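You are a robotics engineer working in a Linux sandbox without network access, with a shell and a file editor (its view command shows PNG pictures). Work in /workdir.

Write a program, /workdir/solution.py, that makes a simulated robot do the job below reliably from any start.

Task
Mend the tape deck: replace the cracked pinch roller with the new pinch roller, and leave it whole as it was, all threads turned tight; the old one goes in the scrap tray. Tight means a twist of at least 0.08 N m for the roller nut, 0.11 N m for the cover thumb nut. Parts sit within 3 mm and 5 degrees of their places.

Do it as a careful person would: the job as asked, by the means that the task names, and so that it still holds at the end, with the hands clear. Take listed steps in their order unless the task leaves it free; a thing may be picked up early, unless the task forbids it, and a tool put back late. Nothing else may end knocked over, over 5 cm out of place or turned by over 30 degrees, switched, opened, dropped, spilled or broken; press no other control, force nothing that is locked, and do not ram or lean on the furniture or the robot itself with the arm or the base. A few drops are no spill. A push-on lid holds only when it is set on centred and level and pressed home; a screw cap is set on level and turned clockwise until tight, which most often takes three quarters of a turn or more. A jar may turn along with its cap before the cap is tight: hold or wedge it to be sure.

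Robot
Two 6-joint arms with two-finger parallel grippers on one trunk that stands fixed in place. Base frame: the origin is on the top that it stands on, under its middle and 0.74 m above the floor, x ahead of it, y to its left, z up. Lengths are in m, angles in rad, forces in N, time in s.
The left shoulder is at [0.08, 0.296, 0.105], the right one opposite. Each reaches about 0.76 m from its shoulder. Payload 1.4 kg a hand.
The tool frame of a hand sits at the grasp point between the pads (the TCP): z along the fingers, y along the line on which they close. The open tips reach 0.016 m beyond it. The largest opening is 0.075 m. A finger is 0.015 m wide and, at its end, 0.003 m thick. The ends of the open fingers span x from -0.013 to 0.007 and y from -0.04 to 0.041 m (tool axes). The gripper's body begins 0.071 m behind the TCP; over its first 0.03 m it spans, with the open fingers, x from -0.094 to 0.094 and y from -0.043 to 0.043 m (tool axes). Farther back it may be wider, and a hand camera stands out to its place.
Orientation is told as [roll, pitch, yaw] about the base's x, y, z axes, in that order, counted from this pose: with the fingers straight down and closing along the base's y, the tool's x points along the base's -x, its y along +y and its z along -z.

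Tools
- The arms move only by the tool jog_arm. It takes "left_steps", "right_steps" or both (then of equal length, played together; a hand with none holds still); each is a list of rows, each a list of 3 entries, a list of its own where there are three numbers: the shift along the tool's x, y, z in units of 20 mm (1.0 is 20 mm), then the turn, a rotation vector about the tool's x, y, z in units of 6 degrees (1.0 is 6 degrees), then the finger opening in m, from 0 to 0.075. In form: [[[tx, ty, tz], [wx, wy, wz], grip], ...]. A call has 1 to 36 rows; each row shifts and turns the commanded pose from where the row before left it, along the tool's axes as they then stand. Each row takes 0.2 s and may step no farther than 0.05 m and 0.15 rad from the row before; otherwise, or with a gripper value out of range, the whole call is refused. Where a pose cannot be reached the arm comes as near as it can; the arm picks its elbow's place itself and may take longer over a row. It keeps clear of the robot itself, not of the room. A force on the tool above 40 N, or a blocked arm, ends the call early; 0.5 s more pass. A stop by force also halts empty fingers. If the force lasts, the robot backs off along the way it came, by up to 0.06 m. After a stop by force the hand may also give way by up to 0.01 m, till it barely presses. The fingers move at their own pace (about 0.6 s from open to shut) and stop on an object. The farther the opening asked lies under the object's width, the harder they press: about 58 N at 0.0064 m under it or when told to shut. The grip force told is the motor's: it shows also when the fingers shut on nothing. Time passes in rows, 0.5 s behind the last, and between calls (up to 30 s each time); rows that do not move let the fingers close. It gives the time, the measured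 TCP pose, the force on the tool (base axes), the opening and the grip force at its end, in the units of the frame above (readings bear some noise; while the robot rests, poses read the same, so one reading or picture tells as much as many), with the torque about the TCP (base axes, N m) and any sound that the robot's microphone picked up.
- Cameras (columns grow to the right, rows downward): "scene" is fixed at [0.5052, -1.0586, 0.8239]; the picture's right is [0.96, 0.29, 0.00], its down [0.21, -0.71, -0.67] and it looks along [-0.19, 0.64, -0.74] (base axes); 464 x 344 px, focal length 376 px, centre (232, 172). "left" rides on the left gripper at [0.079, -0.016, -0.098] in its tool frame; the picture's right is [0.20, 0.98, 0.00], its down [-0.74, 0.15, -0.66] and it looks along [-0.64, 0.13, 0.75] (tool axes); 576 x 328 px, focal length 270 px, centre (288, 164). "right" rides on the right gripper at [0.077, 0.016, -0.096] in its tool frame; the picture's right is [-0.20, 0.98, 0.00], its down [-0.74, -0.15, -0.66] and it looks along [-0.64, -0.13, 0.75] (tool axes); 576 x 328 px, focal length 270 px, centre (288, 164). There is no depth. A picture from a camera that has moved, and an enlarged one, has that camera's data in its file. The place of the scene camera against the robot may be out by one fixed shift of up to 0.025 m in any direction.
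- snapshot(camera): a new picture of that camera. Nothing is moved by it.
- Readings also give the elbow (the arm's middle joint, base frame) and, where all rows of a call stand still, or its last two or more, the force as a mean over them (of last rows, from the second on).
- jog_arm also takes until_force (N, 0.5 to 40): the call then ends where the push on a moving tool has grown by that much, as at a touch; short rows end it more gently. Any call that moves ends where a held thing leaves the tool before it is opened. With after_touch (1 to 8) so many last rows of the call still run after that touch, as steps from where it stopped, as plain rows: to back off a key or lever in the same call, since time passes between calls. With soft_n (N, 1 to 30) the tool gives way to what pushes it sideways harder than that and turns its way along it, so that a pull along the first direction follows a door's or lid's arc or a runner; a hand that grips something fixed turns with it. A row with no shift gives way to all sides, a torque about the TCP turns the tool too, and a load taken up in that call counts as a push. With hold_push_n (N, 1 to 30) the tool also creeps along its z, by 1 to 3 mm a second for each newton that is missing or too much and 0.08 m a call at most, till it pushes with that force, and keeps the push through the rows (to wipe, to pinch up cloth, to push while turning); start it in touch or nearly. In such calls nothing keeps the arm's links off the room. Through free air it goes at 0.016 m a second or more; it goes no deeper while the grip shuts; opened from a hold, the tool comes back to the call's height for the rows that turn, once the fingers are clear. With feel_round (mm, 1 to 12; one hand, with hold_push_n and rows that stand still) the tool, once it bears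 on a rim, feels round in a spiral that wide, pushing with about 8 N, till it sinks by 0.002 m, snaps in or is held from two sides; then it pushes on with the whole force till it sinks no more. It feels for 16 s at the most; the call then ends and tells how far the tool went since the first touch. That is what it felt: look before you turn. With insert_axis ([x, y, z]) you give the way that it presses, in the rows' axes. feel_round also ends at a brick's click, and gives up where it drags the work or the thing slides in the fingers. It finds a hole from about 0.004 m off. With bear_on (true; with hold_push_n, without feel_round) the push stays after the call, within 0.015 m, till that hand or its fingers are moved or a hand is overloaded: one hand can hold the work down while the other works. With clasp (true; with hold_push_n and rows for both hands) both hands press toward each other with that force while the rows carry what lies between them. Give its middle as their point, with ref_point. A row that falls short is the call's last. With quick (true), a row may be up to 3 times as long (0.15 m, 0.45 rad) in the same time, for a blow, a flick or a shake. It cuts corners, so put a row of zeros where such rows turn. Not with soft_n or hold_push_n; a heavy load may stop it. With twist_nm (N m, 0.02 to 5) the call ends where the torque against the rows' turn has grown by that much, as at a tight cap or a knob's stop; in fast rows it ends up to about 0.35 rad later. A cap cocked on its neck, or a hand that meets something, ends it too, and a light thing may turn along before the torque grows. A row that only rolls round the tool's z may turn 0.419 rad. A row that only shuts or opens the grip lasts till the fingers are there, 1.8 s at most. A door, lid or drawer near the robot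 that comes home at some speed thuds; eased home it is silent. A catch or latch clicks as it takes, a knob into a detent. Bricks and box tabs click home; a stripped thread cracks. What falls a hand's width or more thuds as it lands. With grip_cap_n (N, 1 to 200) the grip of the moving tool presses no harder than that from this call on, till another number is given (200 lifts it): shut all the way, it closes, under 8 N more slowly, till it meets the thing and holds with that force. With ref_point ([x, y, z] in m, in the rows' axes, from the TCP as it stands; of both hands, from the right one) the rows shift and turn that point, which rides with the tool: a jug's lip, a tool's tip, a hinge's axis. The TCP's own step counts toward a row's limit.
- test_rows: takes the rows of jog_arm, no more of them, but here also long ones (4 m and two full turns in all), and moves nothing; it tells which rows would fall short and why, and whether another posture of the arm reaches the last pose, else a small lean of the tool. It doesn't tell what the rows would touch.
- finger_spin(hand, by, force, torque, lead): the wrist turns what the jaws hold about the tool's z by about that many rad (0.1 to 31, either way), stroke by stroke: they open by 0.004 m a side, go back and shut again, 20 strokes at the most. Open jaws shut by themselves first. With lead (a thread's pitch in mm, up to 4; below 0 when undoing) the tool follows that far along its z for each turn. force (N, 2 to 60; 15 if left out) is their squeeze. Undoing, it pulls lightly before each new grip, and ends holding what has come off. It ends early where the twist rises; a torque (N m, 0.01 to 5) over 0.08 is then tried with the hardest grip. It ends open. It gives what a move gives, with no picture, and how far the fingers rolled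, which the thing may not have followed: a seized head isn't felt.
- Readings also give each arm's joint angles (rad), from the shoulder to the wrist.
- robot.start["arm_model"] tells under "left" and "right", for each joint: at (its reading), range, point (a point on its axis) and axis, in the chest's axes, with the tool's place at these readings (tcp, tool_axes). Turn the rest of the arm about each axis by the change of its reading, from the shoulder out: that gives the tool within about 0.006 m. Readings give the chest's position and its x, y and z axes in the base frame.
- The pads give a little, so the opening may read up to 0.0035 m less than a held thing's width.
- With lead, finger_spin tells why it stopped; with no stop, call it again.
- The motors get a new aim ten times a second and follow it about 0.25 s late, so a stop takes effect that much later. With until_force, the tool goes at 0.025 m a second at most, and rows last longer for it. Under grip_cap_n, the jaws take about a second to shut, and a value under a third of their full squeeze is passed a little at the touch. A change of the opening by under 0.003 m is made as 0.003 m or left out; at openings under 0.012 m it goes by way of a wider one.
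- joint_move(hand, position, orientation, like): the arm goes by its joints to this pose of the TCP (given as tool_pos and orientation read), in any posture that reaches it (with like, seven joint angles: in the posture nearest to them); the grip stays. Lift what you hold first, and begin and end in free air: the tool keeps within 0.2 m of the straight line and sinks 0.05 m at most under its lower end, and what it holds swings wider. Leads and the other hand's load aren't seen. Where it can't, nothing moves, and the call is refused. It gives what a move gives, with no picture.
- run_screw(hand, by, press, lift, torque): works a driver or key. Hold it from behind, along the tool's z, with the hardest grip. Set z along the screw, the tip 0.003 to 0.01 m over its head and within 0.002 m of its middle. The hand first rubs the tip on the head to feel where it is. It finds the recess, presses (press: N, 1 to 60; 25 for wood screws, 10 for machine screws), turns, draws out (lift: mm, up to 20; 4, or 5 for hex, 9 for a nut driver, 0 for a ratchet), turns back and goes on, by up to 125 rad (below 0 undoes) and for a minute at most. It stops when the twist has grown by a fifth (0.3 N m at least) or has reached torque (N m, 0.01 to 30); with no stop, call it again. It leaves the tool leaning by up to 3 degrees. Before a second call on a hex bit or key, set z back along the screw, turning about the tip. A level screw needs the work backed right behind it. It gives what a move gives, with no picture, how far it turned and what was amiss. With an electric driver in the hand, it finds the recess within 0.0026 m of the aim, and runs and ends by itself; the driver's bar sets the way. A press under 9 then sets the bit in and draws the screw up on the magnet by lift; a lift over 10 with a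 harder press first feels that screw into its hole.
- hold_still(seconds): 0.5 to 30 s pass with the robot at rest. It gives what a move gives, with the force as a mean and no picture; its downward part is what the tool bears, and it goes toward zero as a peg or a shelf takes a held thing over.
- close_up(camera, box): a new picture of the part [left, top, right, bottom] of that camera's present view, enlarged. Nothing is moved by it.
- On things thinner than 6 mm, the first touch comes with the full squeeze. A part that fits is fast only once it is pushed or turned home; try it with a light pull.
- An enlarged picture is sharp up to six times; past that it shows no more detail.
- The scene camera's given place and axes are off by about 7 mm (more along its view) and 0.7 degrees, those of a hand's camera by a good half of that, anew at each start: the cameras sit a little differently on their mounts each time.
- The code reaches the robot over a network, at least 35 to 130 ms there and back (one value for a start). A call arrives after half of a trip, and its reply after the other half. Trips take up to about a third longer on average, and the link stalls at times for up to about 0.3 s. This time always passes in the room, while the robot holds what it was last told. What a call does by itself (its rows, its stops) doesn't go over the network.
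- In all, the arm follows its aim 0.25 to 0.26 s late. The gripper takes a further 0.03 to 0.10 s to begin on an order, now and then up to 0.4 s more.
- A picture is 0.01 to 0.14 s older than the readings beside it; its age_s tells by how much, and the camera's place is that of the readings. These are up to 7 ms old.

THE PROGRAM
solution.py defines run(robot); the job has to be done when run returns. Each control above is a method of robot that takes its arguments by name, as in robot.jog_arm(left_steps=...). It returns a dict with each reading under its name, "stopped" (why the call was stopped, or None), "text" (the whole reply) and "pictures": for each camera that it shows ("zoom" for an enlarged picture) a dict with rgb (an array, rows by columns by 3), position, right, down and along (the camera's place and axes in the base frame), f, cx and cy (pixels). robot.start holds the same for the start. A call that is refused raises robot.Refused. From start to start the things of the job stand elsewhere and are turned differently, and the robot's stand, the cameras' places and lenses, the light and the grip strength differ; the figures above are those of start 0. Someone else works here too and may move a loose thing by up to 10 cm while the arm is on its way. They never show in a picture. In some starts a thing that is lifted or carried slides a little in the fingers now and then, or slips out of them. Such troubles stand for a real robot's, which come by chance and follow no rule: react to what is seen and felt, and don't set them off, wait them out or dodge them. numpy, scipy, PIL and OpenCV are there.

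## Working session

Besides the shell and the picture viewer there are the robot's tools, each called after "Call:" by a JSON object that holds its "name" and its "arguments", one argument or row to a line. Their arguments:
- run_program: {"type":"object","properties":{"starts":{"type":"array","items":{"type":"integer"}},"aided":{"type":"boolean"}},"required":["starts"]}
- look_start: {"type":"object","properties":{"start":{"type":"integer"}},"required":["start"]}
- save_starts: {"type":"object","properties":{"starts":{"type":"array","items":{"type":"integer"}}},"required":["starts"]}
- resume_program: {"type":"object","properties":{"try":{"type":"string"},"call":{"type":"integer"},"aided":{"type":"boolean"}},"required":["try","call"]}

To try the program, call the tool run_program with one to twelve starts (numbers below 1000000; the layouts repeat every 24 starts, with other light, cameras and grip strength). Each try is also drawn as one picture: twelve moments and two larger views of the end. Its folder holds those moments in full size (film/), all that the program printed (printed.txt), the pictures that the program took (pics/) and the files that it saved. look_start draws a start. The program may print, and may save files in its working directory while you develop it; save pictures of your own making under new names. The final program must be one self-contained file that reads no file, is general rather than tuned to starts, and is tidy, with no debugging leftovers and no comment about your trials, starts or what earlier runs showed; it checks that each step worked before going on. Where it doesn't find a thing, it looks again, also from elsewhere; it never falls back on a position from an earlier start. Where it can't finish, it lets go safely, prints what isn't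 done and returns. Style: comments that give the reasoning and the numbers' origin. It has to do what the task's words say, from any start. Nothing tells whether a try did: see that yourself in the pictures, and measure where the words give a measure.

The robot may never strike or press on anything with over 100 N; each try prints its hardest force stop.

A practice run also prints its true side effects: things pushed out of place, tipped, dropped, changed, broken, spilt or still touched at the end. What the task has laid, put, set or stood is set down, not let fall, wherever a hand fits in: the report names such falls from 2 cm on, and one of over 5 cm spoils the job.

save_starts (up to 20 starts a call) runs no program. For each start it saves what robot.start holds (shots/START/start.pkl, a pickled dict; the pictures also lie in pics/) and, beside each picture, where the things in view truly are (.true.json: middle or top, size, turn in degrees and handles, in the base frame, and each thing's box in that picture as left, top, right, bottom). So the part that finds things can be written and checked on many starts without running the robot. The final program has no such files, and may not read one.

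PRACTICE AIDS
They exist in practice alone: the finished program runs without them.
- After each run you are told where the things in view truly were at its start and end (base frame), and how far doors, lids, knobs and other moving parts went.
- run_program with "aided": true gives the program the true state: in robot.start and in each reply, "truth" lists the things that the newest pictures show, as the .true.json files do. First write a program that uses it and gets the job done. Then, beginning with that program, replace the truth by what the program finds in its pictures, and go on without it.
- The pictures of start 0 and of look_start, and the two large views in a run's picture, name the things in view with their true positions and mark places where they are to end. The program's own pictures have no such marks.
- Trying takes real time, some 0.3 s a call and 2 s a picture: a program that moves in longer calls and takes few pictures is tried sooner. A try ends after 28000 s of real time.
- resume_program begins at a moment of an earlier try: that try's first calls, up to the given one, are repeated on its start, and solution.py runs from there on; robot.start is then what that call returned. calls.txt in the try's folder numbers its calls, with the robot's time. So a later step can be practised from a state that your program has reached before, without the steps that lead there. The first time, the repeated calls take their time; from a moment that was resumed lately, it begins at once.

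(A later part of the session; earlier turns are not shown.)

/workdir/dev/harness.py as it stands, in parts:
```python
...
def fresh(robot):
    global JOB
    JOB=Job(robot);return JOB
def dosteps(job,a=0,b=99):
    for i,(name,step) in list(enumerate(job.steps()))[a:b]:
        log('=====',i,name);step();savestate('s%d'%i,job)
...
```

```bash
cd /workdir && cat src/40_arm.py src/50_eyes.py
```

```text
# ---------------------------------------------------------------- the arm

class Arm:
    """Moves the right hand to true poses, given in the deck frame.

    The motors' readings are out by a fixed angle at each joint. These angles and the deck's
    place are fitted to the hand poses seen in pictures; what is left over at the latest
    picture is added as a local correction.
    """
    ROW = 0.2
    # The soft wrist joints follow their command this much later than the big ones (s).
    DELAY = np.array([0, 0, 0, 0.14, 0.14, 0.14])
    # Room at the joints' ends for the command to lead the joint; the elbow is never stretched.
    MARGIN = np.array([0.035, 0.035, 0.3, 0.035, 0.035, 0.035])

    def __init__(self, robot):
        self.robot = robot
        self.kinematics = Kinematics(robot.start)
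        self.offsets = np.zeros(6)
        self.deck = np.eye(4)
        self.correction = np.zeros(6)
        self.sightings = []
        self.take(robot.start)
        self.command = self.joints.copy()
        self.goal = self.joints.copy()
        self.grip = min(self.opening, WIDE)

    def take(self, reply):
        """Keeps a reply's readings. Angles read to 0.1 degree only, so the place is matched exactly."""
        self.reading = reply
        self.opening = reply['right_width']
        rough = np.array(reply['right_joint angles'])[Kinematics.JOINTS]
        self.joints = self.kinematics.solve(read_pose(reply), rough, rough - 0.02, rough + 0.02)
        return reply

    def model(self, joints):
        return inverse(self.deck) @ self.kinematics.pose(joints + self.offsets)

    def pose(self, joints=None):
        return nudged(self.model(self.joints if joints is None else joints), self.correction)

    def joints_for(self, pose, near=None):
        low, high = self.kinematics.low + self.MARGIN, self.kinematics.high - self.MARGIN
        near = self.goal if near is None else near
        target = self.deck @ nudged(pose, -self.correction)
        shifted = self.kinematics.solve(target, near + self.offsets, low + self.offsets, high + self.offsets)
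        return shifted - self.offsets

    def shoulder(self):
        return apply(inverse(self.deck), self.kinematics.points[0])

    def easy_yaw(self, point):
        """The yaw at which the wrist's roll is in the middle of its range: away from the shoulder."""
        away = point - self.shoulder()
        return np.arctan2(away[1], away[0])

    def roll_range(self, point):
        """The lowest and highest yaw at which the hand can stand upright on the point."""
        ends = []
        for step in (-3 * DEG, 3 * DEG):
            yaw, joints = self.easy_yaw(point), self.goal
            while abs(yaw - self.easy_yaw(point)) < 130 * DEG:
                pose = upright(point, yaw + step)
                joints = self.joints_for(pose, joints)
                if abs(difference(self.pose(joints), pose)[5]) > 0.5 * DEG:
                    break
                yaw += step
            ends.append(yaw)
        return ends

    def friction(self):
        """How far each joint trails its command while it slides (rad), from ramps up and down.
        The shoulder's friction grows with its load, that is with the arm's reach."""
        reach = np.linalg.norm((self.pose(self.goal)[:3, 3] - self.shoulder())[:2])
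        return np.array([7, 2.5 + 58 * reach, 15, 10.5, 11, 11]) * 1e-3

    def learn(self, seen, refit):
        """Takes in the hand's true pose as a picture showed it."""
        if refit:
            self.sightings.append((self.joints, seen))
            start = self.deck

            def misses(x):
                deck = nudged(start, np.r_[x[6:9], 0, 0, x[9]])
                rows = [difference(deck @ pose, self.kinematics.pose(joints + x[:6]))
                        for joints, pose in self.sightings]
                # Good to 0.5 mm and 0.2 degrees; the big joints are seldom out by over a degree.
                return np.r_[(np.array(rows) / np.repeat([0.5 * MM, 0.2 * DEG], 3)).ravel(),
                             x[:6] / (np.array([1, 0.5, 0.5, 3, 3, 3]) * DEG)]

            x = least_squares(misses, np.r_[self.offsets, np.zeros(4)], x_scale=0.01, loss='soft_l1',
                              f_scale=2, max_nfev=8).x
            self.offsets, self.deck = x[:6], nudged(start, np.r_[x[6:9], 0, 0, x[9]])
        self.correction = difference(seen, self.model(self.joints))

    def play(self, commands, **options):
        """Sends joint commands, one a row, as relative tool steps. Tells whether all were played."""
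        rows, last, longest = [], self.kinematics.pose(self.command), 0
        for joints in commands:
            self.command = np.clip(joints, self.kinematics.low + 0.004, self.kinematics.high - 0.004)
            pose = self.kinematics.pose(self.command)
            step = inverse(last) @ pose
            shift, spin = step[:3, 3], turn_vector(step)
            # A plain row may step 0.05 m and 0.15 rad, a quick one three times as far.
            length = max(np.linalg.norm(shift) / 0.049, np.linalg.norm(spin) / 0.148)
            parts = int(length / 3) + 1
            for k in range(parts):
                rows.append([(turn(-spin * k / parts) @ shift / parts / 0.02).tolist(),
                             (spin / parts / (6 * DEG)).tolist(), float(self.grip)])
            last, longest = pose, max(longest, length)
        if longest > 1:
            options['quick'] = True
        for first in range(0, len(rows), 36):
            reply = self.take(self.robot.jog_arm(right_steps=rows[first:first + 36], **options))
            if reply['stopped'] or 'out of reach' in reply['text']:
                # The robot has put its command where the hand is, to within the friction.
                self.command, self.goal, self.adrift = self.joints.copy(), self.joints.copy(), True
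                return False
        return True

    adrift = False

    def regain(self):
        """After a stop, in free air: shaking brings the joints onto the robot's true command."""
        if self.adrift:
            self.adrift = False
            sizes = np.linspace(2.8, 1.4, 10) * (-1) ** np.arange(10)
            self.play([*(self.command + size * self.friction() for size in sizes), self.command])
            self.command, self.goal = self.joints.copy(), self.joints.copy()

    def path(self, poses, pace, spin):
        """Joints along straight lines through the poses, a row every pace (m) or spin (rad)."""
        stops = [self.pose(self.goal)]
        for pose in poses:
            rolls = [wrapped(yaw_of(p) - self.easy_yaw(p[:3, 3])) for p in (stops[-1], pose)]
            if abs(rolls[1] - rolls[0]) > 140 * DEG:        # the short way round may lead past the roll's end
                middle = (stops[-1][:3, 3] + pose[:3, 3]) / 2
                stops.append(upright(middle, self.easy_yaw(middle) + np.mean(rolls)))
            stops.append(pose)
        joints, path = self.goal, []
        for last, pose in zip(stops, stops[1:]):
            step = difference(pose, last)
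            count = int(max(np.linalg.norm(step[:3]) / pace, np.linalg.norm(step[3:]) / spin)) + 1
            for k in range(1, count + 1):
                joints = self.joints_for(nudged(last, step * k / count), joints)
                path.append(joints)

    def follow(self, path, dither=0.0, **options):
        """Runs along a joint path. Each command leads its joint by its friction and its delay;
        a dither, in units of the friction, keeps a part from jamming on its pin."""
        self.goal = path[-1]
        friction = self.friction()
        lead = np.clip(self.command - self.joints, -friction, friction)
        path = np.vstack([self.joints, path, path[-1], path[-1]])
        commands = []
        for k in range(1, len(path) - 1):
            lead = np.clip(lead + friction * (path[k] - path[k - 1]) / 0.002, -friction, friction)
            speed = (path[k + 1] - path[k - 1]) / (2 * self.ROW)
            commands.append(path[k] + lead + self.DELAY * speed + dither * friction * (-1) ** k)
        return self.play([*commands, self.goal], **options)

    def move(self, *poses, pace=0.025, spin=0.22, **options):
        return self.follow(self.path(poses, pace, spin), **options)

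    def trim(self, target, held=np.eye(4), within=0.5 * MM, yaw_within=3 * DEG):
        """Brings the held frame onto the target's place and yaw, finer than friction lets a plain
        move: a pulse of one row slides a joint by a third of what it exceeds its friction by.
        Only shoulder and wrist are pulsed; what that tilts the hand is slight."""
        used, gain, last = [1, 3, 4, 5], np.ones(4), None
        for _ in range(10):
            pose = self.pose() @ held
            error = difference(target, pose)[[0, 1, 2, 5]]
            if np.linalg.norm(error[:2]) < within and abs(error[2]) < 1.5 * within and abs(error[3]) < yaw_within:
                return True
            error[3] *= abs(error[3]) > yaw_within / 2
            effect = np.array([difference(self.pose(self.joints + 1e-3 * axis) @ held, pose)[[0, 1, 2, 5]] / 1e-3
                               for axis in np.eye(6)[used]]).T
            wanted = np.linalg.solve(effect, error)
            if last is not None:                            # pulse harder where little came of it
                gain = np.clip(gain * np.select([wanted * last > 0.7 * last ** 2, wanted * last < -0.3 * last ** 2],
                                                [1.15, 0.87], 1), 0.7, 1.7)
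            last = wanted * (np.abs(wanted) > np.array([within / 0.3, within / 0.5, within / 0.5, yaw_within / 3]))
            pulse, self.goal = np.zeros(6), self.joints.copy()
            pulse[used] = gain * (1.35 * self.friction()[used] * np.sign(last) + np.clip(2.5 * last, -0.04, 0.04))
            self.goal[used] += last
            self.play([self.joints + pulse, self.goal])
        return False

    def sinking(self, depth):
        """The joints that lower the hand by the shoulder alone. The hand works at about the
        shoulder's height, so this is nearly straight down, and no other joint's friction errs."""
        fall = (self.pose()[2, 3] - self.pose(self.joints + [0, 1e-3, 0, 0, 0, 0])[2, 3]) / 1e-3
        return self.joints + [0, depth / fall, 0, 0, 0, 0]

    def set_grip(self, opening, **options):
        self.grip = opening
        return self.play([self.command], **options)


# ---------------------------------------------------------------- the hand camera

class Eyes:
    """Finds the hand's true pose over the deck, and the loose things, in the hand camera's pictures."""

    def __init__(self, robot, arm, things):
        self.robot, self.arm, self.things = robot, arm, things
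        # The pose of the tool in the camera's axes: as told at first, then as the fingers show.
        self.tool_view = inverse(Picture(robot.start['pictures']['right']).camera) @ read_pose(robot.start)
        self.picture = None

    def snapshot(self, camera='right'):
        return Picture(self.robot.snapshot(camera=camera)['pictures'][camera])

    def close_up(self, view, point, zoom):
        half = self.picture.size / zoom / 2
        middle = np.clip(self.picture.project(view, point), half, self.picture.size - half)
        corners = np.round(np.r_[middle - half, middle + half]).astype(int).tolist()
        return Picture(self.robot.close_up(camera='right', box=corners)['pictures']['zoom'])

    def view(self):
        return self.tool_view @ inverse(self.arm.pose())

    def hand_mask(self, picture):
        return picture.mask(self.tool_view, hand_solids(self.arm.opening))

    def pose_of(self, thing):
        return thing.place if thing.held is None else self.arm.pose() @ thing.held

    def solids(self, but=None):
        return [apply(self.pose_of(thing), thing.solid) for thing in self.things
                if thing is not but and self.pose_of(thing) is not None]

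    def fit_fingers(self):
        """The camera sits up to 12 mm and half a degree off its told place; the fingers show where."""
        self.picture = self.snapshot()
        samples, pose = finger_outline(self.arm.opening), self.tool_view
        for picture, reaches in ((self.picture, (16, 10, 6, 4, 2)), (self.close_up(pose, (0, 0, 0), 2.6), (5, 3, 2))):
            fit = Fit(picture, np.eye(4), pose, lambda view: samples[picture.shows(view, samples[:, :3])],
                      [6 * MM] * 3 + [0.25 * DEG] * 3, reaches)
            pose = fit.pose
        log('fingers %.2f' % fit.share, inverse(pose)[:3, 3] / MM)  # DEV
        if fit.share > 0.7:
            self.tool_view = pose
        return fit.share > 0.7

    def track(self, search):
        """Fits the deck in the picture, from the arm's idea of its pose; search is in pixels."""
        picture, tool, view = self.picture, self.arm.pose(), self.view()
        hand_mask = self.hand_mask(picture)
        solids = FIXTURES + self.solids()
        # The deck is fitted as a body that turns about the place of the fingertips.
        pivot = frame(tool[:3, 3])

        def outline(pivot_view):
            deck_view = pivot_view @ inverse(pivot)
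            samples = deck_outline(inverse(deck_view)[:3, 3])
            samples = samples[picture.shows(deck_view, samples[:, :3], hand_mask | picture.mask(deck_view, solids))]
            samples[:, :3] -= pivot[:3, 3]
            return samples

        guess, spread, reaches = pivot, [3 * MM] * 3 + [1.5 * DEG] * 3, (6, 4, 2.5, 1.5)
        if search and len(samples := outline(view @ pivot)):
            field, best = picture.gradient_field(3, hand_mask), -np.inf
            for spin in np.stack(np.meshgrid(*[np.arange(-6, 7, 3) * DEG] * 3), -1).reshape(-1, 3):
                pose = nudged(pivot, np.r_[0, 0, 0, spin])
                shift, score = best_shift(picture, field, view @ pose, samples, search, 4)
                if score > best:
                    depth = np.median(apply(view @ pose, samples[:, :3])[:, 2])
                    best, guess = score, nudged(pose, np.r_[view[:2, :3].T @ shift * depth / picture.focal, 0, 0, 0])
            spread, reaches = [20 * MM] * 3 + [5 * DEG] * 3, (14, 10, 8) + reaches
        fit = Fit(picture, view, guess, outline, spread, reaches)
        return fit, pivot @ inverse(fit.pose) @ tool

    def look(self, refit=False, search=0, again=True):
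        """Takes a picture and, if it shows enough of the deck, corrects the arm's idea of its pose."""
        if again:
            self.picture = self.snapshot()
        fit, tool = self.track(search)
        good = fit.share > 0.6 and fit.count > 70
        log('  look %.2f %d' % (fit.share, fit.count), difference(tool, self.arm.pose())[:3] / MM, (difference(tool, self.arm.pose())[3:] / DEG).round(1))  # DEV
        if good:
            self.arm.learn(tool, refit)
        return good

    def fit(self, thing, world, guess, spread, picture=None):
        """Fits a thing in a close-up of the latest picture; world is the view of its pose's frame."""
        if picture is None:
            extent = np.ptp(self.picture.project(world @ guess, thing.face[:, :3]), axis=0)
            zoom = np.min(self.picture.size / (extent + 30))
            picture = self.close_up(world @ guess, (0, 0, thing.height), min(zoom, 3.5)) if zoom > 1.5 else self.picture
        hidden = self.hand_mask(picture)

        def outline(view):
            samples = thing.outline(inverse(view)[:3, 3])
            return samples[picture.shows(view, samples[:, :3], hidden)]

        pixel = np.linalg.norm(apply(world @ guess, (0, 0, 0))) / picture.focal
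        reaches = np.maximum(np.array([3, 2, 1.2, 0.8, 0.8]) * MM / pixel, 2)
        fit = Fit(picture, world, guess, outline, spread, reaches, least_contrast=5)
        fit.picture, fit.good = picture, fit.share > 0.55 and fit.count > 0.3 * len(thing.face)
        log('  fit', thing.name, '%.2f %d/%d' % (fit.share, fit.count, len(thing.face)), fit.pose[:3, 3] / MM, 'd', difference(fit.pose, guess)[:3] / MM, (difference(fit.pose, guess)[3:] / DEG).round(1))  # DEV
        return fit

    def measure(self, thing, guess=None):
        """Refines where a thing stands; tells whether it is there."""
        guess = thing.place if guess is None else guess
        # Heights on the deck are known; the table's is known less well, so far from the deck.
        rise = 0.2 * MM if guess[2, 3] > 0.05 else 3 * MM
        fit = self.fit(thing, self.view(), guess, [3 * MM, 3 * MM, rise, 0.05 * DEG, 0.05 * DEG, 3 * DEG])
        if fit.good:
            thing.place = fit.pose
        return fit.good

    def measure_held(self, thing):
        """Checks how a thing sits in the fingers, and takes it in if it has slid."""
        fit = self.fit(thing, self.tool_view, thing.held, [2 * MM, 2 * MM, 0.2 * MM, 0.1 * DEG, 0.1 * DEG, 2 * DEG])
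        if fit.good and np.linalg.norm(difference(fit.pose, thing.held)[:3]) < 0.6 * MM:
            thing.held = fit.pose
            return True
        # Between flat pads it can only shift along them and pivot about the closing line.
        fit = self.fit(thing, self.tool_view, thing.held, [2 * MM, 0.5 * MM, 2 * MM, 0.3 * DEG, 4 * DEG, 1 * DEG],
                       fit.picture)
        if fit.good:
            thing.held = fit.pose
        return fit.good

    def search(self, thing, centre, reach, allowed=None):
        """Looks for a thing that stands at centre's height; gives the score and the pose."""
        view = self.view()
        hidden = self.hand_mask(self.picture)
        if centre[2] < 0.05:
            hidden |= self.picture.mask(view, [DECK_SOLID])
        size = np.abs(thing.face[:, :2]).max()
        top = TopView(self.picture, view, centre + [0, 0, thing.height], reach + size, 1 * MM, hidden)
        free = np.linalg.norm((top.points - centre)[..., :2], axis=2) < reach
        for other in self.things:
            if other is not thing and isinstance(other, Ring) and other.place is not None and other.held is None:
                apart = top.points - apply(other.place, (0, 0, other.height))
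                free &= (np.linalg.norm(apart[..., :2], axis=2) > 0.012) | (abs(apart[0, 0, 2]) > 6 * MM)
        if allowed is not None:
            free &= allowed(top.points)
        score, pose = top.find(thing.face, thing.yaws, free)
        log('  search', thing.name, '%.2f' % score, pose[:3, 3] / MM)  # DEV
        return score, raised(pose, -thing.height)
```

```bash
cd /workdir && cat src/60_job.py dev/harness.py dev/build.sh dev/e10.py tmp/lib.py
```

```text
# ---------------------------------------------------------------- the job

class Lost(Exception):
    """The thing that was carried is no longer in the fingers."""


class Thread:
    """A nut's stud: where the nut sits when tight, the stud's tip, and the thread's pitch and turns."""

    def __init__(self, nut, tip, pitch, turns):
        self.nut, self.seat, self.tip = nut, nut.place[:3, 3].copy(), tip * MM
        self.pitch, self.turns = pitch * MM, turns


class Job:
    TRAVEL = 0.155      # the TCP's height at which fingers and a held ring pass over the studs
    HOVER = 0.028       # this far above its grasp, the hand does not hide a thing from its camera
    GAP = 0.015         # the fingers open this much wider than a thing

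    def __init__(self, robot):
        self.robot = robot
        self.cover = Cover()
        nuts = [Ring(f'{side} thumb nut', (11.0, 2.7), 13, (x, 0, 110)) for side, x in zip(('left', 'right'), STUDS)]
        self.roller_nut = Ring('roller nut', (11.5, 3.3), 11.2, (*SPINDLE, 94))
        self.spacer = Ring('spacer', (10.5, 3.3), 7, (*SPINDLE, 87))
        self.old_roller = Ring('cracked roller', (15, 6, 3.2), 13, (*SPINDLE, 74))
        self.new_roller = Ring('new roller', (15, 6, 3.2), 13)
        self.thumb_threads = [Thread(nut, 123, 0.8, 6) for nut in nuts]
        self.roller_thread = Thread(self.roller_nut, 102, 1.0, 2)
        self.arm = Arm(robot)
        self.eyes = Eyes(robot, self.arm, [self.cover, *nuts, self.roller_nut, self.spacer, self.old_roller,
                                           self.new_roller])
        self.carried = None

    # ------------------------------------------------------------ getting about

    def move(self, *poses, **options):
        """A move that has to run to its end, and to keep what it carries."""
        played = self.arm.move(*poses, **options)
        self.check_hold()
        if not played:
            raise Failure(f"the hand was stopped: {self.arm.reading['stopped'] or 'out of reach'}")

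    def check_hold(self):
        thing = self.carried
        if thing is not None and self.arm.opening < thing.width - 4 * MM:
            thing.place, thing.held, self.carried = self.eyes.pose_of(thing), None, None
            raise Lost(thing.name)

    def travel(self, target):
        """Up, round the shoulder in an arc, so as to keep clear of the arm's own foot, and down."""
        arm = self.arm
        arm.regain()
        here, shoulder = arm.pose(arm.goal), arm.shoulder()
        height = max(self.TRAVEL, target[2, 3])
        ends = np.array([(np.linalg.norm((pose[:3, 3] - shoulder)[:2]), arm.easy_yaw(pose[:3, 3]),
                          wrapped(yaw_of(pose) - arm.easy_yaw(pose[:3, 3]))) for pose in (here, target)])
        count = int(np.max(np.abs(ends[1] - ends[0])[1:] / [25 * DEG, 100 * DEG])) + 1
        arc = [upright((*(shoulder[:2] + radius * np.array([np.cos(angle), np.sin(angle)])), height), angle + roll)
               for radius, angle, roll in np.linspace(*ends, count + 1)[1:-1]]
        self.move(raised(here, height - here[2, 3]), *arc, raised(target, height - target[2, 3]), target)

    def find_deck(self):
        arm, eyes = self.arm, self.eyes
        arm.grip = WIDE
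        self.move(raised(arm.pose(), 0.165 - arm.pose()[2, 3]))
        for _ in range(3):
            scene = eyes.snapshot('scene')
            top = TopView(scene, inverse(scene.camera), np.r_[arm.kinematics.points[0][:2] + [0.2, 0], 0.071], 0.7, 5 * MM)
            score, pose = top.find(DECK_PLAN, np.arange(0, 360, 4) * DEG)
            log('deck %.2f' % score, pose[:3, 3], yaw_of(pose @ frame(axes=FINGERS_DOWN)) / DEG)  # DEV
            if score > 0.4:
                arm.deck = raised(pose, -pose[2, 3])
                self.travel(upright((0, 0, 0.165), arm.easy_yaw(np.zeros(3))))
                if eyes.fit_fingers():
                    # The scene camera is out by up to 40 mm; the hand's camera sets that right.
                    top = TopView(eyes.picture, eyes.view(), np.array([0, 0, 0.071]), 0.32, 4 * MM,
                                  eyes.hand_mask(eyes.picture))
                    near = np.linalg.norm(top.points[..., :2], axis=2) < 0.07
                    score, pose = top.find(DECK_PLAN, np.arange(-9, 10, 3) * DEG, near)
                    log('deck %.2f' % score, pose[:3, 3], yaw_of(pose @ frame(axes=FINGERS_DOWN)) / DEG)  # DEV
                    arm.deck = arm.deck @ raised(pose, -pose[2, 3])
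                    if eyes.look(refit=True, search=32, again=False):
                        return
            # The arm may be hiding the deck: swing it aside and look again.
            arm.follow(np.linspace(arm.goal, [-1.2, *arm.goal[1:]], 15))
        raise Failure('the tape deck was not found')

    def calibrate(self):
        """Pictures from poses that differ in place and roll tell the joints' offsets."""
        seen = 0
        for x, y, roll in ((-0.07, 0, -50), (-0.07, 0, 50), (0.07, 0, 60), (0.07, 0, -50), (0, 0.09, -30)):
            point = np.array([x, y, self.TRAVEL])
            self.travel(upright(point, self.arm.easy_yaw(point) + roll * DEG))
            seen += self.eyes.look(refit=True) or self.eyes.look(refit=True, search=24, again=False)
        log('offsets', self.arm.offsets / DEG)  # DEV
        if seen < 3:
            raise Failure('the deck is not seen well enough to work on it')

    # ------------------------------------------------------------ taking and setting down

    def grasp(self, thing, yaw):
        return upright(thing.place[:3, 3] + [0, 0, thing.grip_height], yaw)

    def sight(self, thing):
        """Tells whether the latest picture shows the thing at or near its place."""
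        score, pose = self.eyes.search(thing, thing.place[:3, 3], 0.012)
        if isinstance(thing, Cover):
            pose = level(pose[:3, 3], heading(thing.place) + wrapped(2 * (heading(pose) - heading(thing.place))) / 2)
        return score > 0.25 and self.eyes.measure(thing, pose)

    def reach_for(self, thing, yaw):
        """Brings the open fingers round a thing."""
        arm = self.arm
        arm.grip = min(thing.width + self.GAP, WIDE)
        self.travel(raised(self.grasp(thing, yaw), self.HOVER + thing.height - 0.01))
        self.eyes.look(refit=True)
        if not self.sight(thing):
            raise Failure(f'the {thing.name} was not found')
        if isinstance(thing, Cover):
            yaw = heading(thing.place) + np.pi * np.round((yaw - heading(thing.place)) / np.pi)
        self.move(raised(self.grasp(thing, yaw), 0.012), self.grasp(thing, yaw), pace=0.008)
        self.eyes.look()
        arm.trim(self.grasp(thing, yaw), within=0.6 * MM, yaw_within=1 * DEG)
        show(arm, 'at ' + thing.name, self.grasp(thing, yaw))  # DEV

    def close_on(self, thing, force):
        self.arm.set_grip(0, grip_cap_n=force)
        return abs(self.arm.opening - thing.width) < 3.5 * MM

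    def take_over(self, thing):
        """Notes how a gripped thing sits in the hand, while it still stands at a known height."""
        self.eyes.look()
        self.eyes.measure(thing)
        thing.held, self.carried = inverse(self.arm.pose()) @ thing.place, thing
        show(self.arm, 'holds', None, 'held', thing.held[:3, 3] / MM)  # DEV

    def pick(self, thing, yaw):
        self.reach_for(thing, yaw)
        if not self.close_on(thing, 25):
            raise Failure(f'the {thing.name} was not gripped')
        self.take_over(thing)

    def holding_at(self, point, yaw):
        """The tool's pose, at about that yaw, that holds the carried thing level on the point."""
        pose = inverse(self.carried.held)
        return level(point, yaw - yaw_of(pose)) @ pose

    def release(self):
        thing = self.carried
        thing.place = level(self.eyes.pose_of(thing)[:3, 3], heading(self.eyes.pose_of(thing)))
        thing.held = self.carried = None
        self.arm.set_grip(min(thing.width + self.GAP, WIDE))

    def slide(self, height, pace=2.5 * MM):
        """Moves the carried thing straight along its pin, to that height of its underside."""
        here = self.eyes.pose_of(self.carried)
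        self.move(self.holding_at((*here[:2, 3], height), yaw_of(self.arm.pose())), pace=pace, dither=0.7)
        show(self.arm, 'slid', None, (self.eyes.pose_of(self.carried)[:3, 3] - (*here[:2, 3], height)) / MM)  # DEV
        return self.eyes.pose_of(self.carried)[2, 3]

    def draw_off(self, tip):
        if self.slide(tip + 6 * MM) < tip + 1 * MM:
            raise Failure(f'the {self.carried.name} sticks on its pin')

    def set_down(self, point, yaw):
        thing = self.carried
        self.travel(self.holding_at(point + [0, 0, 0.012], yaw))
        self.eyes.look(refit=True)
        self.eyes.measure_held(thing)
        # 3 mm past the surface presses with about 2 N.
        self.move(self.holding_at(point - [0, 0, 3 * MM], yaw), pace=3 * MM)
        show(self.arm, 'down', None, (self.eyes.pose_of(thing)[:3, 3] - point) / MM)  # DEV
        self.release()
        thing.place[2, 3] = point[2]
        self.eyes.look()
        self.eyes.measure(thing)

    # ------------------------------------------------------------ threads

    def swing(self, thread, start, angle, rise=0.0, spin=0.25, **options):
        """Turns the tool from a pose about the stud's axis, following the thread."""
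        count = int(abs(angle) / spin) + 2
        shares = np.r_[np.arange(0.5, count - 1) / (count - 1), 1]      # half steps at both ends
        axis = frame(thread.seat)
        poses = [raised(axis @ level((0, 0, 0), angle * share) @ inverse(axis) @ start,
                        (thread.pitch * angle / (2 * np.pi) + rise) * share) for share in shares]
        return self.arm.move(*poses, pace=1, spin=1, **options)

    def regrip(self, thread, yaw, bias):
        """Opens, swings back to the yaw and centres the fingers on the nut. Returns the new bias:
        the hand misses by much the same each time, so the next swing aims off by that."""
        arm, nut = self.arm, thread.nut
        arm.set_grip(nut.width + self.GAP)
        arm.regain()
        target, now = self.grasp(nut, yaw), yaw_of(arm.pose())
        now = arm.easy_yaw(thread.seat) + wrapped(now - arm.easy_yaw(thread.seat))
        start = nudged(self.grasp(nut, now), np.r_[bias, 0, 0, 0])
        self.swing(thread, start, yaw - now, -thread.pitch * (yaw - now) / (2 * np.pi), spin=0.36)
        miss = difference(arm.pose(), target)[:3]
        show(arm, 'back', target)  # DEV
        arm.trim(target, within=1 * MM, yaw_within=10 * DEG)
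        return np.clip(bias - 0.6 * miss, -3 * MM, 3 * MM)

    def comes_up(self, thread):
        """A light pull: a nut in its thread rises by under 1 mm, a free one goes with the hand."""
        start = self.arm.pose()
        self.move(raised(start, 6 * MM), raised(start, 6.1 * MM), raised(start, 6.2 * MM), pace=2 * MM, dither=0.7)
        rise = self.arm.pose()[2, 3] - start[2, 3]
        show(self.arm, 'pull %.1f' % (rise / MM), start)  # DEV
        if rise > 3 * MM:
            return True
        self.move(start, pace=4 * MM)
        return False

    def unscrew(self, thread):
        arm, nut = self.arm, thread.nut
        middle = arm.easy_yaw(thread.seat)
        self.reach_for(nut, middle)
        thread.seat[:2] = nut.place[:2, 3]
        low, high = arm.roll_range(self.grasp(nut, 0)[:3, 3])
        turned, bias, yaw = 0.0, np.zeros(3), middle
        while turned < 3 * thread.turns * 2 * np.pi + 30:
            if not self.close_on(nut, 30):
                raise Failure(f'the {nut.name} was not gripped')
            start = arm.pose()
            self.swing(thread, start, high - yaw)
            turned += high - yaw
            nut.place[2, 3] = thread.seat[2] + thread.pitch * turned / (2 * np.pi)
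            show(arm, 'turned %.2f' % (turned / 2 / np.pi), self.grasp(nut, high))  # DEV
            if turned > (thread.turns - 1) * 2 * np.pi:
                held = inverse(arm.pose()) @ nut.place
                if self.comes_up(thread):
                    nut.held, self.carried = held, nut
                    return self.draw_off(thread.tip)
            bias, yaw = self.regrip(thread, low, bias), low
            if thread is self.roller_thread: self.eyes.look(); self.eyes.fit(nut, self.eyes.view(), nut.place, [.3 * MM, .3 * MM, 3 * MM] + [1e-3] * 3); log(truth(self.robot, 'roller nut'))  # DEV
        raise Failure(f'the {nut.name} does not come off')

    # ------------------------------------------------------------ the steps

    def park_nut(self, thread, x, y):
        self.unscrew(thread)
        point = np.array([x, y, DECK_TOP]) * MM
        self.set_down(point, self.arm.easy_yaw(point))

    def park_cover(self):
        self.pick(self.cover, 0)
        self.slide(0.130, pace=6 * MM)
        self.set_down(np.array([0, 132, DECK_TOP]) * MM, 90 * DEG)

    def park_ring(self, ring, x, y):
        self.pick(ring, 90 * DEG)
        self.draw_off(self.roller_thread.tip)
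        point = np.array([x, y, DECK_TOP]) * MM
        self.set_down(point, self.arm.easy_yaw(point))

    def steps(self):
        left, right = self.thumb_threads
        return [('find the deck', self.find_deck),
                ('calibrate', self.calibrate),
                ('take off the left thumb nut', lambda: self.park_nut(left, -66, 64)),
                ('take off the right thumb nut', lambda: self.park_nut(right, 66, 64)),
                ('take off the cover', self.park_cover),
                ('take off the roller nut', lambda: self.park_nut(self.roller_thread, 118, -14)),
                ('take off the spacer', lambda: self.park_ring(self.spacer, -118, -14)),
                ('take off the roller', lambda: self.park_ring(self.old_roller, 125, 75))]


# ======== dev harness
import pickle, time, traceback
np.set_printoptions(precision=1, suppress=True, linewidth=250)
OUT=open('trace.txt','w')
class Rec:
    def __init__(s,r): s.r=r;s.start=r.start;s.Refused=r.Refused;s.log=[('start',{},r.start)];s.t=0;s.base=0
    def __getattr__(s,name):
        def f(**k):
            r=getattr(s.r,name)(**k);s.t=r.get('time',s.t)
            s.log.append((name,k,dict(r,state=JOB and (JOB.arm.pose(),JOB.eyes.tool_view,JOB.arm.opening))))
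            ex={a:v for a,v in r.items() if not a.startswith(('left_','right_','chest','text','pictures','truth','time','right joints allow','taken','stopped in','stops so')) and v is not None and name not in('close_up','test_rows')}
            if ex: log('   !!',name,str(ex)[:250])
            return r
        return f
    def save(s): pickle.dump(s.log,open('log.pkl','wb'))
REC=None;JOB=None;T0=time.time()
def truth(robot,key='nut'):
    for n,k,r in robot.log[::-1]:
        if 'truth' in r: return [(t['name'][:9],t['centre'],t['yaw'],t['tilt']) for t in r['truth'] if key in t['name'] and 'centre' in t]
def log(*a): print(f'[{REC.base+len(REC.log)-1} {REC.t:.0f}s]',*a,file=OUT,flush=True)
def show(arm,tag,target=None,*more):
    P=arm.pose();r=arm.reading
    tilt=np.degrees(turn_vector(P[:3,:3]@upright((0,0,0),yaw_of(P))[:3,:3].T))[:2]
    log(tag,*(('p',P[:3,3]*1e3) if target is None else('err',difference(P,target)[:3]*1e3)),'yaw %.1f'%np.degrees(yaw_of(P)),'tilt',tilt,'F',*r['right_ft_force'],'M',*r['right_moment'],'w %.1f'%(arm.opening*1e3),r['right_grip_force'],*more)
import io
class Pick(pickle.Pickler):
    def persistent_id(s,o):
        if o is REC: return 'robot'
        if isinstance(o,type) and o.__name__ in CLASSES: return o.__name__
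class Unpick(pickle.Unpickler):
    def persistent_load(s,p): return REC if p=='robot' else globals()[p]
CLASSES='Job Arm Eyes Kinematics Ring Cover Thread Picture Tray'.split()
def savestate(name,job):
    with open(name+'.pkl','wb') as f: Pick(f).dump((job,REC.base+len(REC.log)-1))
    log('STATE',name,'real %.0f'%(time.time()-T0))
def loadstate(f):
    global JOB
    JOB,REC.base=Unpick(open('/workdir/runs/'+f+'.pkl','rb')).load();return JOB
def fresh(robot):
    global JOB
    JOB=Job(robot);return JOB
def dosteps(job,a=0,b=99):
    for i,(name,step) in list(enumerate(job.steps()))[a:b]:
        log('=====',i,name);step();savestate('s%d'%i,job)
def run(robot):
    global REC
    REC=Rec(robot)
    try: main(REC)
    except Exception:
        log(traceback.format_exc()[-900:]);print('EXC',traceback.format_exc().splitlines()[-1])
    finally: REC.save()
#!/bin/bash
cd /workdir; cat src/[0-6]*.py dev/harness.py "$@" > solution.py; python3 -m py_compile solution.py && echo built
def main(robot):
    job=fresh(robot);dosteps(job,0,2);arm,eyes=job.arm,job.eyes
    # survey pictures for tray and roller
    for x,y,yaw in((.13,.06,20),(.13,.06,-20),(.14,.14,10),(-.15,.08,150),(-.15,.16,150),(-.24,.08,150),(-.24,.1,110),(-.26,.06,190)):
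        job.travel(upright((x,y,.155),yaw*DEG));eyes.look();show(arm,'survey')
    # trim tests
    for x in(-.07,.07):
        T=upright((x,0,.148),arm.easy_yaw(np.array((x,0,0))));job.travel(T);eyes.look()
        for k in range(3):
            job.move(raised(T,.01),T);show(arm,'moved',T);n=len(robot.log);ok=arm.trim(T,within=.3*MM);eyes.look();show(arm,'trim %s %d'%(ok,len(robot.log)-n-1),T)
            P=arm.pose();arm.follow(np.linspace(arm.joints,arm.sinking(.005),4)[1:]);show(arm,'sunk',P)
    job.reach_for(job.thumb_threads[1].nut,arm.easy_yaw(np.array((.07,0,0))))
import glob,pickle,sys,time,os
for f in sorted(glob.glob('/workdir/src/[0-6]*.py')): exec(compile(open(f).read(),f,'exec'))
np.set_printoptions(precision=2, suppress=True, linewidth=200)
def log(*a): print(*a)
def show(*a): pass
class Unpick(pickle.Unpickler):
    def persistent_load(s,p): return None if p=='robot' else globals()[p]
def loadstate(f): return Unpick(open('/workdir/runs/'+f+'.pkl','rb')).load()[0]
def load(run): return pickle.load(open(f'/workdir/runs/{run}/log.pkl','rb'))
```

```bash
cd /workdir && cat > dev/e11.py <<'EOF'
def main(robot):
    job=fresh(robot);dosteps(job)
EOF
dev/build.sh dev/e11.py
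```

```text
built
```

Call:
{"name": "run_program", "arguments": {
  "starts": [1,2,5,20],
  "aided": true
}}

```text
start 1: the program ran to its end; ended at 29 s after 16 calls; force stops 0; side effects: none; picture: runs/016_start1/film.png
truly, at the start (base frame, m): new pinch roller middle [0.157, -0.18, 0.007], turned -26.0 degrees; head cover middle [0.298, -0.38, 0.09], turned -45.0 degrees; cover thumb nut middle [0.249, -0.331, 0.116], turned -45.0 degrees; cover thumb nut middle [0.348, -0.43, 0.116], turned -45.0 degrees; deck scrap top [0.493, -0.567, 0.004], turned -54.0 degrees; tape deck middle [0.361, -0.318, 0.062], turned -45.0 degrees; scrap tray middle [0.493, -0.567, 0.013], turned -54.0 degrees
truly, at the end (base frame, m): new pinch roller middle [0.157, -0.18, 0.007], turned -26.0 degrees; head cover middle [0.298, -0.38, 0.09], turned -45.0 degrees; cover thumb nut middle [0.249, -0.331, 0.116], turned -45.0 degrees; cover thumb nut middle [0.348, -0.43, 0.116], turned -45.0 degrees; deck scrap top [0.493, -0.567, 0.004], turned -54.0 degrees; tape deck middle [0.361, -0.318, 0.062], turned -45.0 degrees; scrap tray middle [0.493, -0.567, 0.013], turned -54.0 degrees
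EXC <run_path>.Failure: the tape deck was not found

start 2: the program ran to its end; ended at 446 s after 244 calls; force stops 0; side effects: deck cap is still touched; picture: runs/016_start2/film.png
truly, at the start (base frame, m): new pinch roller middle [0.159, -0.162, 0.007], turned -79.0 degrees; head cover middle [0.298, -0.381, 0.09], turned -45.0 degrees; cover thumb nut middle [0.249, -0.331, 0.116], turned -45.0 degrees; cover thumb nut middle [0.348, -0.43, 0.117], turned -29.0 degrees; deck scrap top [0.488, -0.604, 0.004], turned -54.0 degrees; tape deck middle [0.361, -0.318, 0.062], turned -45.0 degrees; scrap tray middle [0.488, -0.604, 0.013], turned -54.0 degrees; leaflet middle [0.557, -0.086, 0.133], turned -52.0 degrees
truly, at the end (base frame, m): nylon spacer middle [0.31, -0.397, 0.09], turned -45.0 degrees; head cover middle [0.391, -0.283, 0.089], turned 46.0 degrees; roller nut middle [0.31, -0.398, 0.103], turned 30.0 degrees; cover thumb nut middle [0.296, -0.288, 0.075], turned 77.0 degrees; cover thumb nut middle [0.39, -0.38, 0.075], turned -145.0 degrees; cracked pinch roller middle [0.31, -0.397, 0.08], turned -45.0 degrees; deck scrap top [0.488, -0.604, 0.004], turned -54.0 degrees; tape deck middle [0.361, -0.318, 0.062], turned -45.0 degrees; scrap tray middle [0.488, -0.604, 0.013], turned -54.0 degrees; leaflet middle [0.557, -0.086, 0.133], turned -52.0 degrees
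EXC <run_path>.Failure: the roller nut was not gripped

start 5: the program ran to its end; ended at 351 s after 186 calls; force stops 0; side effects: none; picture: runs/016_start5/film.png
truly, at the start (base frame, m): new pinch roller middle [0.121, -0.14, 0.007], turned 118.0 degrees; head cover middle [0.298, -0.381, 0.09], turned -45.0 degrees; cover thumb nut middle [0.249, -0.332, 0.116], turned -45.0 degrees; cover thumb nut middle [0.347, -0.431, 0.117], turned 17.0 degrees; deck scrap top [0.616, -0.512, 0.004], turned -69.0 degrees; tape deck middle [0.36, -0.319, 0.062], turned -45.0 degrees; leaflet middle [0.556, -0.095, 0.133], turned -43.0 degrees
truly, at the end (base frame, m): new pinch roller middle [0.121, -0.14, 0.007], turned 118.0 degrees; head cover middle [0.298, -0.382, 0.09], turned -46.0 degrees; cover thumb nut middle [0.297, -0.289, 0.075], turned 74.0 degrees; cover thumb nut middle [0.347, -0.431, 0.121], turned 19.0 degrees; deck scrap top [0.616, -0.512, 0.004], turned -69.0 degrees; tape deck middle [0.36, -0.319, 0.062], turned -45.0 degrees; scrap tray middle [0.616, -0.512, 0.013], turned -69.0 degrees; leaflet middle [0.556, -0.095, 0.133], turned -43.0 degrees
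EXC <run_path>.Lost: right thumb nut

start 20: the program ran to its end; ended at 316 s after 154 calls; force stops 0; side effects: none; picture: runs/016_start20/film.png
truly, at the start (base frame, m): new pinch roller middle [0.063, -0.047, 0.007], turned -149.0 degrees; head cover middle [0.298, -0.38, 0.09], turned -45.0 degrees; cover thumb nut middle [0.249, -0.331, 0.116], turned -45.0 degrees; cover thumb nut middle [0.348, -0.43, 0.116], turned -67.0 degrees; deck scrap top [0.631, -0.566, 0.004], turned -55.0 degrees; tape deck middle [0.361, -0.318, 0.062], turned -45.0 degrees
truly, at the end (base frame, m): new pinch roller middle [0.063, -0.047, 0.007], turned -149.0 degrees; head cover middle [0.299, -0.381, 0.09], turned -46.0 degrees; cover thumb nut middle [0.297, -0.29, 0.075], turned 77.0 degrees; cover thumb nut middle [0.348, -0.43, 0.121], turned 97.0 degrees; deck scrap top [0.631, -0.566, 0.004], turned -55.0 degrees; tape deck middle [0.361, -0.318, 0.062], turned -45.0 degrees; scrap tray middle [0.631, -0.566, 0.013], turned -55.0 degrees; leaflet middle [0.6, -0.128, 0.133], turned -59.0 degrees
EXC <run_path>.Lost: right thumb nut
```

```bash
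cd /workdir; cut -c1-200 runs/016_start1/trace.txt | head -30; echo; grep -v "back\|turned" runs/016_start5/trace.txt | cut -c1-190 | tail -42; echo;  tail -22 runs/016_start20/trace.txt | cut -c1-190
```

```text
[0 0s] ===== 0 find the deck
[2 1s] deck 0.87 [ 0.3 -0.4  0.1] -44.00000000000002
[5 6s] fingers 0.99 [ 82.9  16.8 -98.6]
[5 6s] deck 0.28 [-0.  -0.   0.1] -9.0
[5 6s]   look 0.51 93 [-28.5  -4.4 -10.6] [ 3.2 -5.3 -4. ]
[7 11s] deck 0.87 [ 0.3 -0.4  0.1] -44.00000000000002
[10 15s] fingers 0.96 [ 82.9  16.7 -98.6]
[10 15s] deck 0.30 [-0.  -0.   0.1] -9.0
[10 15s]   look 0.50 94 [-32.    0.4  -4.3] [ 0.6 -4.6 -7.2]
[12 20s] deck 0.87 [ 0.3 -0.4  0.1] -44.00000000000002
[15 24s] fingers 0.98 [ 82.9  16.7 -98.6]
[15 24s] deck 0.29 [-0.  -0.   0.1] -9.0
[15 24s]   look 0.41 78 [-31.1  -1.7  -6.5] [ 1.6 -4.8 -6.3]
[16 29s] Traceback (most recent call last):
  File "solution.py", line 1106, in run
    try: main(REC)
         ~~~~^^^^^
  File "solution.py", line 1111, in main
    job=fresh(robot);dosteps(job)
                     ~~~~~~~^^^^^
  File "solution.py", line 1102, in dosteps
    log('=====',i,name);step();savestate('s%d'%i,job)
                        ~~~~^^
  File "solution.py", line 876, in find_deck
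    raise Failure('the tape deck was not found')
<run_path>.Failure: the tape deck was not found


[80 156s] slid p [-73.5   2.6 148.6] yaw 162.5 tilt [ 1.9 -1.8] F -0.4 -0.6 -0.7 M -0.01 -0.03 -0.05 w 21.1 30.9 [0.5 1.8 1.7]
[82 160s]   look 1.00 98 [ 0.4 -0.4  1. ] [-0.2  0.1  0. ]
[83 160s]   fit left thumb nut 0.95 56/78 [ 0.4 -0.2 17.9] d [-1.3 -0.4 -0.1] [ 0. -0. -0.]
[83 160s]   fit left thumb nut 0.95 56/78 [ 1.9  0.  16.1] d [ 0.2 -0.2 -1.8] [-0.   0.5  0. ]
[84 162s] down p [-64.4  66.   85. ] yaw 47.5 tilt [ 1.7 -0.9] F 1.0 0.3 3.1 M -0.06 -0.05 -0.03 w 21.1 30.4 [0.5 1.1 0.3]
[86 163s]   look 0.96 76 [-0.9  0.1 -0. ] [ 0.1  0.2 -0. ]
[87 163s]   fit left thumb nut 0.97 70/78 [-65.8  64.3  68.5] d [-0.4 -0.8  0. ] [-0.  0.  0.]
[87 163s] STATE s2 real 386
[87 163s] ===== 3 take off the right thumb nut
[89 166s]   look 0.88 136 [ 0.7  0.7 -1.5] [0.1 0.2 0.1]
[89 166s]   search right thumb nut 0.88 [ 71.   0. 123.]
[90 166s]   fit right thumb nut 1.00 78/78 [ 70.1   0.1 110. ] d [-0.9  0.  -0. ] [ 0. -0.  0.]
[92 169s]   look 0.99 141 [ 0.3 -0.2 -0.2] [ 0.1 -0.1 -0.1]
[95 172s] at right thumb nut err [-0.2 -0.4  0.7] yaw 21.7 tilt [0.3 0.1] F 0.1 0.4 -0.3 M -0.02 -0.02 0.02 w 37.1 0.2
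[141 267s] pull -0.1 err [-0.4  0.4 -0.1] yaw 144.4 tilt [-0.7  0.3] F 0.5 0.0 -0.5 M 0.03 -0.04 -0.04 w 21.4 29.6
[148 282s] pull -0.3 err [-0.6  0.9 -0.3] yaw 144.3 tilt [-1.   0.9] F -1.1 -0.7 0.0 M 0.07 -0.19 -0.02 w 22.0 31.0
[156 298s] pull 2.0 err [1.2 0.8 2. ] yaw 144.6 tilt [-1.  0.] F 1.9 -0.4 0.1 M -0.01 0.01 -0.01 w 21.8 30.3
[163 313s] pull 0.1 err [-0.1  0.5  0.1] yaw 142.7 tilt [-0.3  0.8] F -0.8 0.2 -0.3 M 0.0 -0.23 -0.03 w 22.0 30.0
[171 329s] pull 0.8 err [0.7 0.8 0.8] yaw 144.6 tilt [0.  1.1] F -0.2 0.7 -0.1 M 0.02 0.04 0.0 w 21.2 30.6
[184 347s]    !! jog_arm {'stopped': 'stopped in row 8 (right hand): the held thing left the tool; the commanded pose is now the measured one'}
[185 349s] pull 3.7 err [ 1.3 -0.   3.7] yaw 13.6 tilt [-1.6 -4.2] F -1.4 -0.1 -0.8 M -0.02 0.01 -0.01 w 0.0 25.5
[186 351s]  thumb nut', lambda: self.park_nut(right, 66, 64)),
                                             ~~~~~~~~~~~~~^^^^^^^^^^^^^^^
  File "solution.py", line 1032, in park_nut
    self.unscrew(thread)
    ~~~~~~~~~~~~^^^^^^^^
  File "solution.py", line 1024, in unscrew
    return self.draw_off(thread.tip)
           ~~~~~~~~~~~~~^^^^^^^^^^^^
  File "solution.py", line 952, in draw_off
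    if self.slide(tip + 6 * MM) < tip + 1 * MM:
       ~~~~~~~~~~^^^^^^^^^^^^^^
  File "solution.py", line 947, in slide
    self.move(self.holding_at((*here[:2, 3], height), yaw_of(self.arm.pose())), pace=pace, dither=0.7)
    ~~~~~~~~~^^^^^^^^^^^^^^^^^^^^^^^^^^^^^^^^^^^^^^^^^^^^^^^^^^^^^^^^^^^^^^^^^^^^^^^^^^^^^^^^^^^^^^^^^
  File "solution.py", line 829, in move
    self.check_hold()
    ~~~~~~~~~~~~~~~^^
  File "solution.py", line 837, in check_hold
    raise Lost(thing.name)
<run_path>.Lost: right thumb nut


[153 315s] pull 6.9 err [0.4 0.3 6.9] yaw 127.3 tilt [2.8 2.4] F 0.6 -0.2 0.5 M 0.02 -0.03 0.01 w 0.0 41.8
[154 316s]  thumb nut', lambda: self.park_nut(right, 66, 64)),
                                             ~~~~~~~~~~~~~^^^^^^^^^^^^^^^
  File "solution.py", line 1032, in park_nut
    self.unscrew(thread)
    ~~~~~~~~~~~~^^^^^^^^
  File "solution.py", line 1024, in unscrew
    return self.draw_off(thread.tip)
           ~~~~~~~~~~~~~^^^^^^^^^^^^
  File "solution.py", line 952, in draw_off
    if self.slide(tip + 6 * MM) < tip + 1 * MM:
       ~~~~~~~~~~^^^^^^^^^^^^^^
  File "solution.py", line 947, in slide
    self.move(self.holding_at((*here[:2, 3], height), yaw_of(self.arm.pose())), pace=pace, dither=0.7)
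    ~~~~~~~~~^^^^^^^^^^^^^^^^^^^^^^^^^^^^^^^^^^^^^^^^^^^^^^^^^^^^^^^^^^^^^^^^^^^^^^^^^^^^^^^^^^^^^^^^^
  File "solution.py", line 829, in move
    self.check_hold()
    ~~~~~~~~~~~~~~~^^
  File "solution.py", line 837, in check_hold
    raise Lost(thing.name)
<run_path>.Lost: right thumb nut
```

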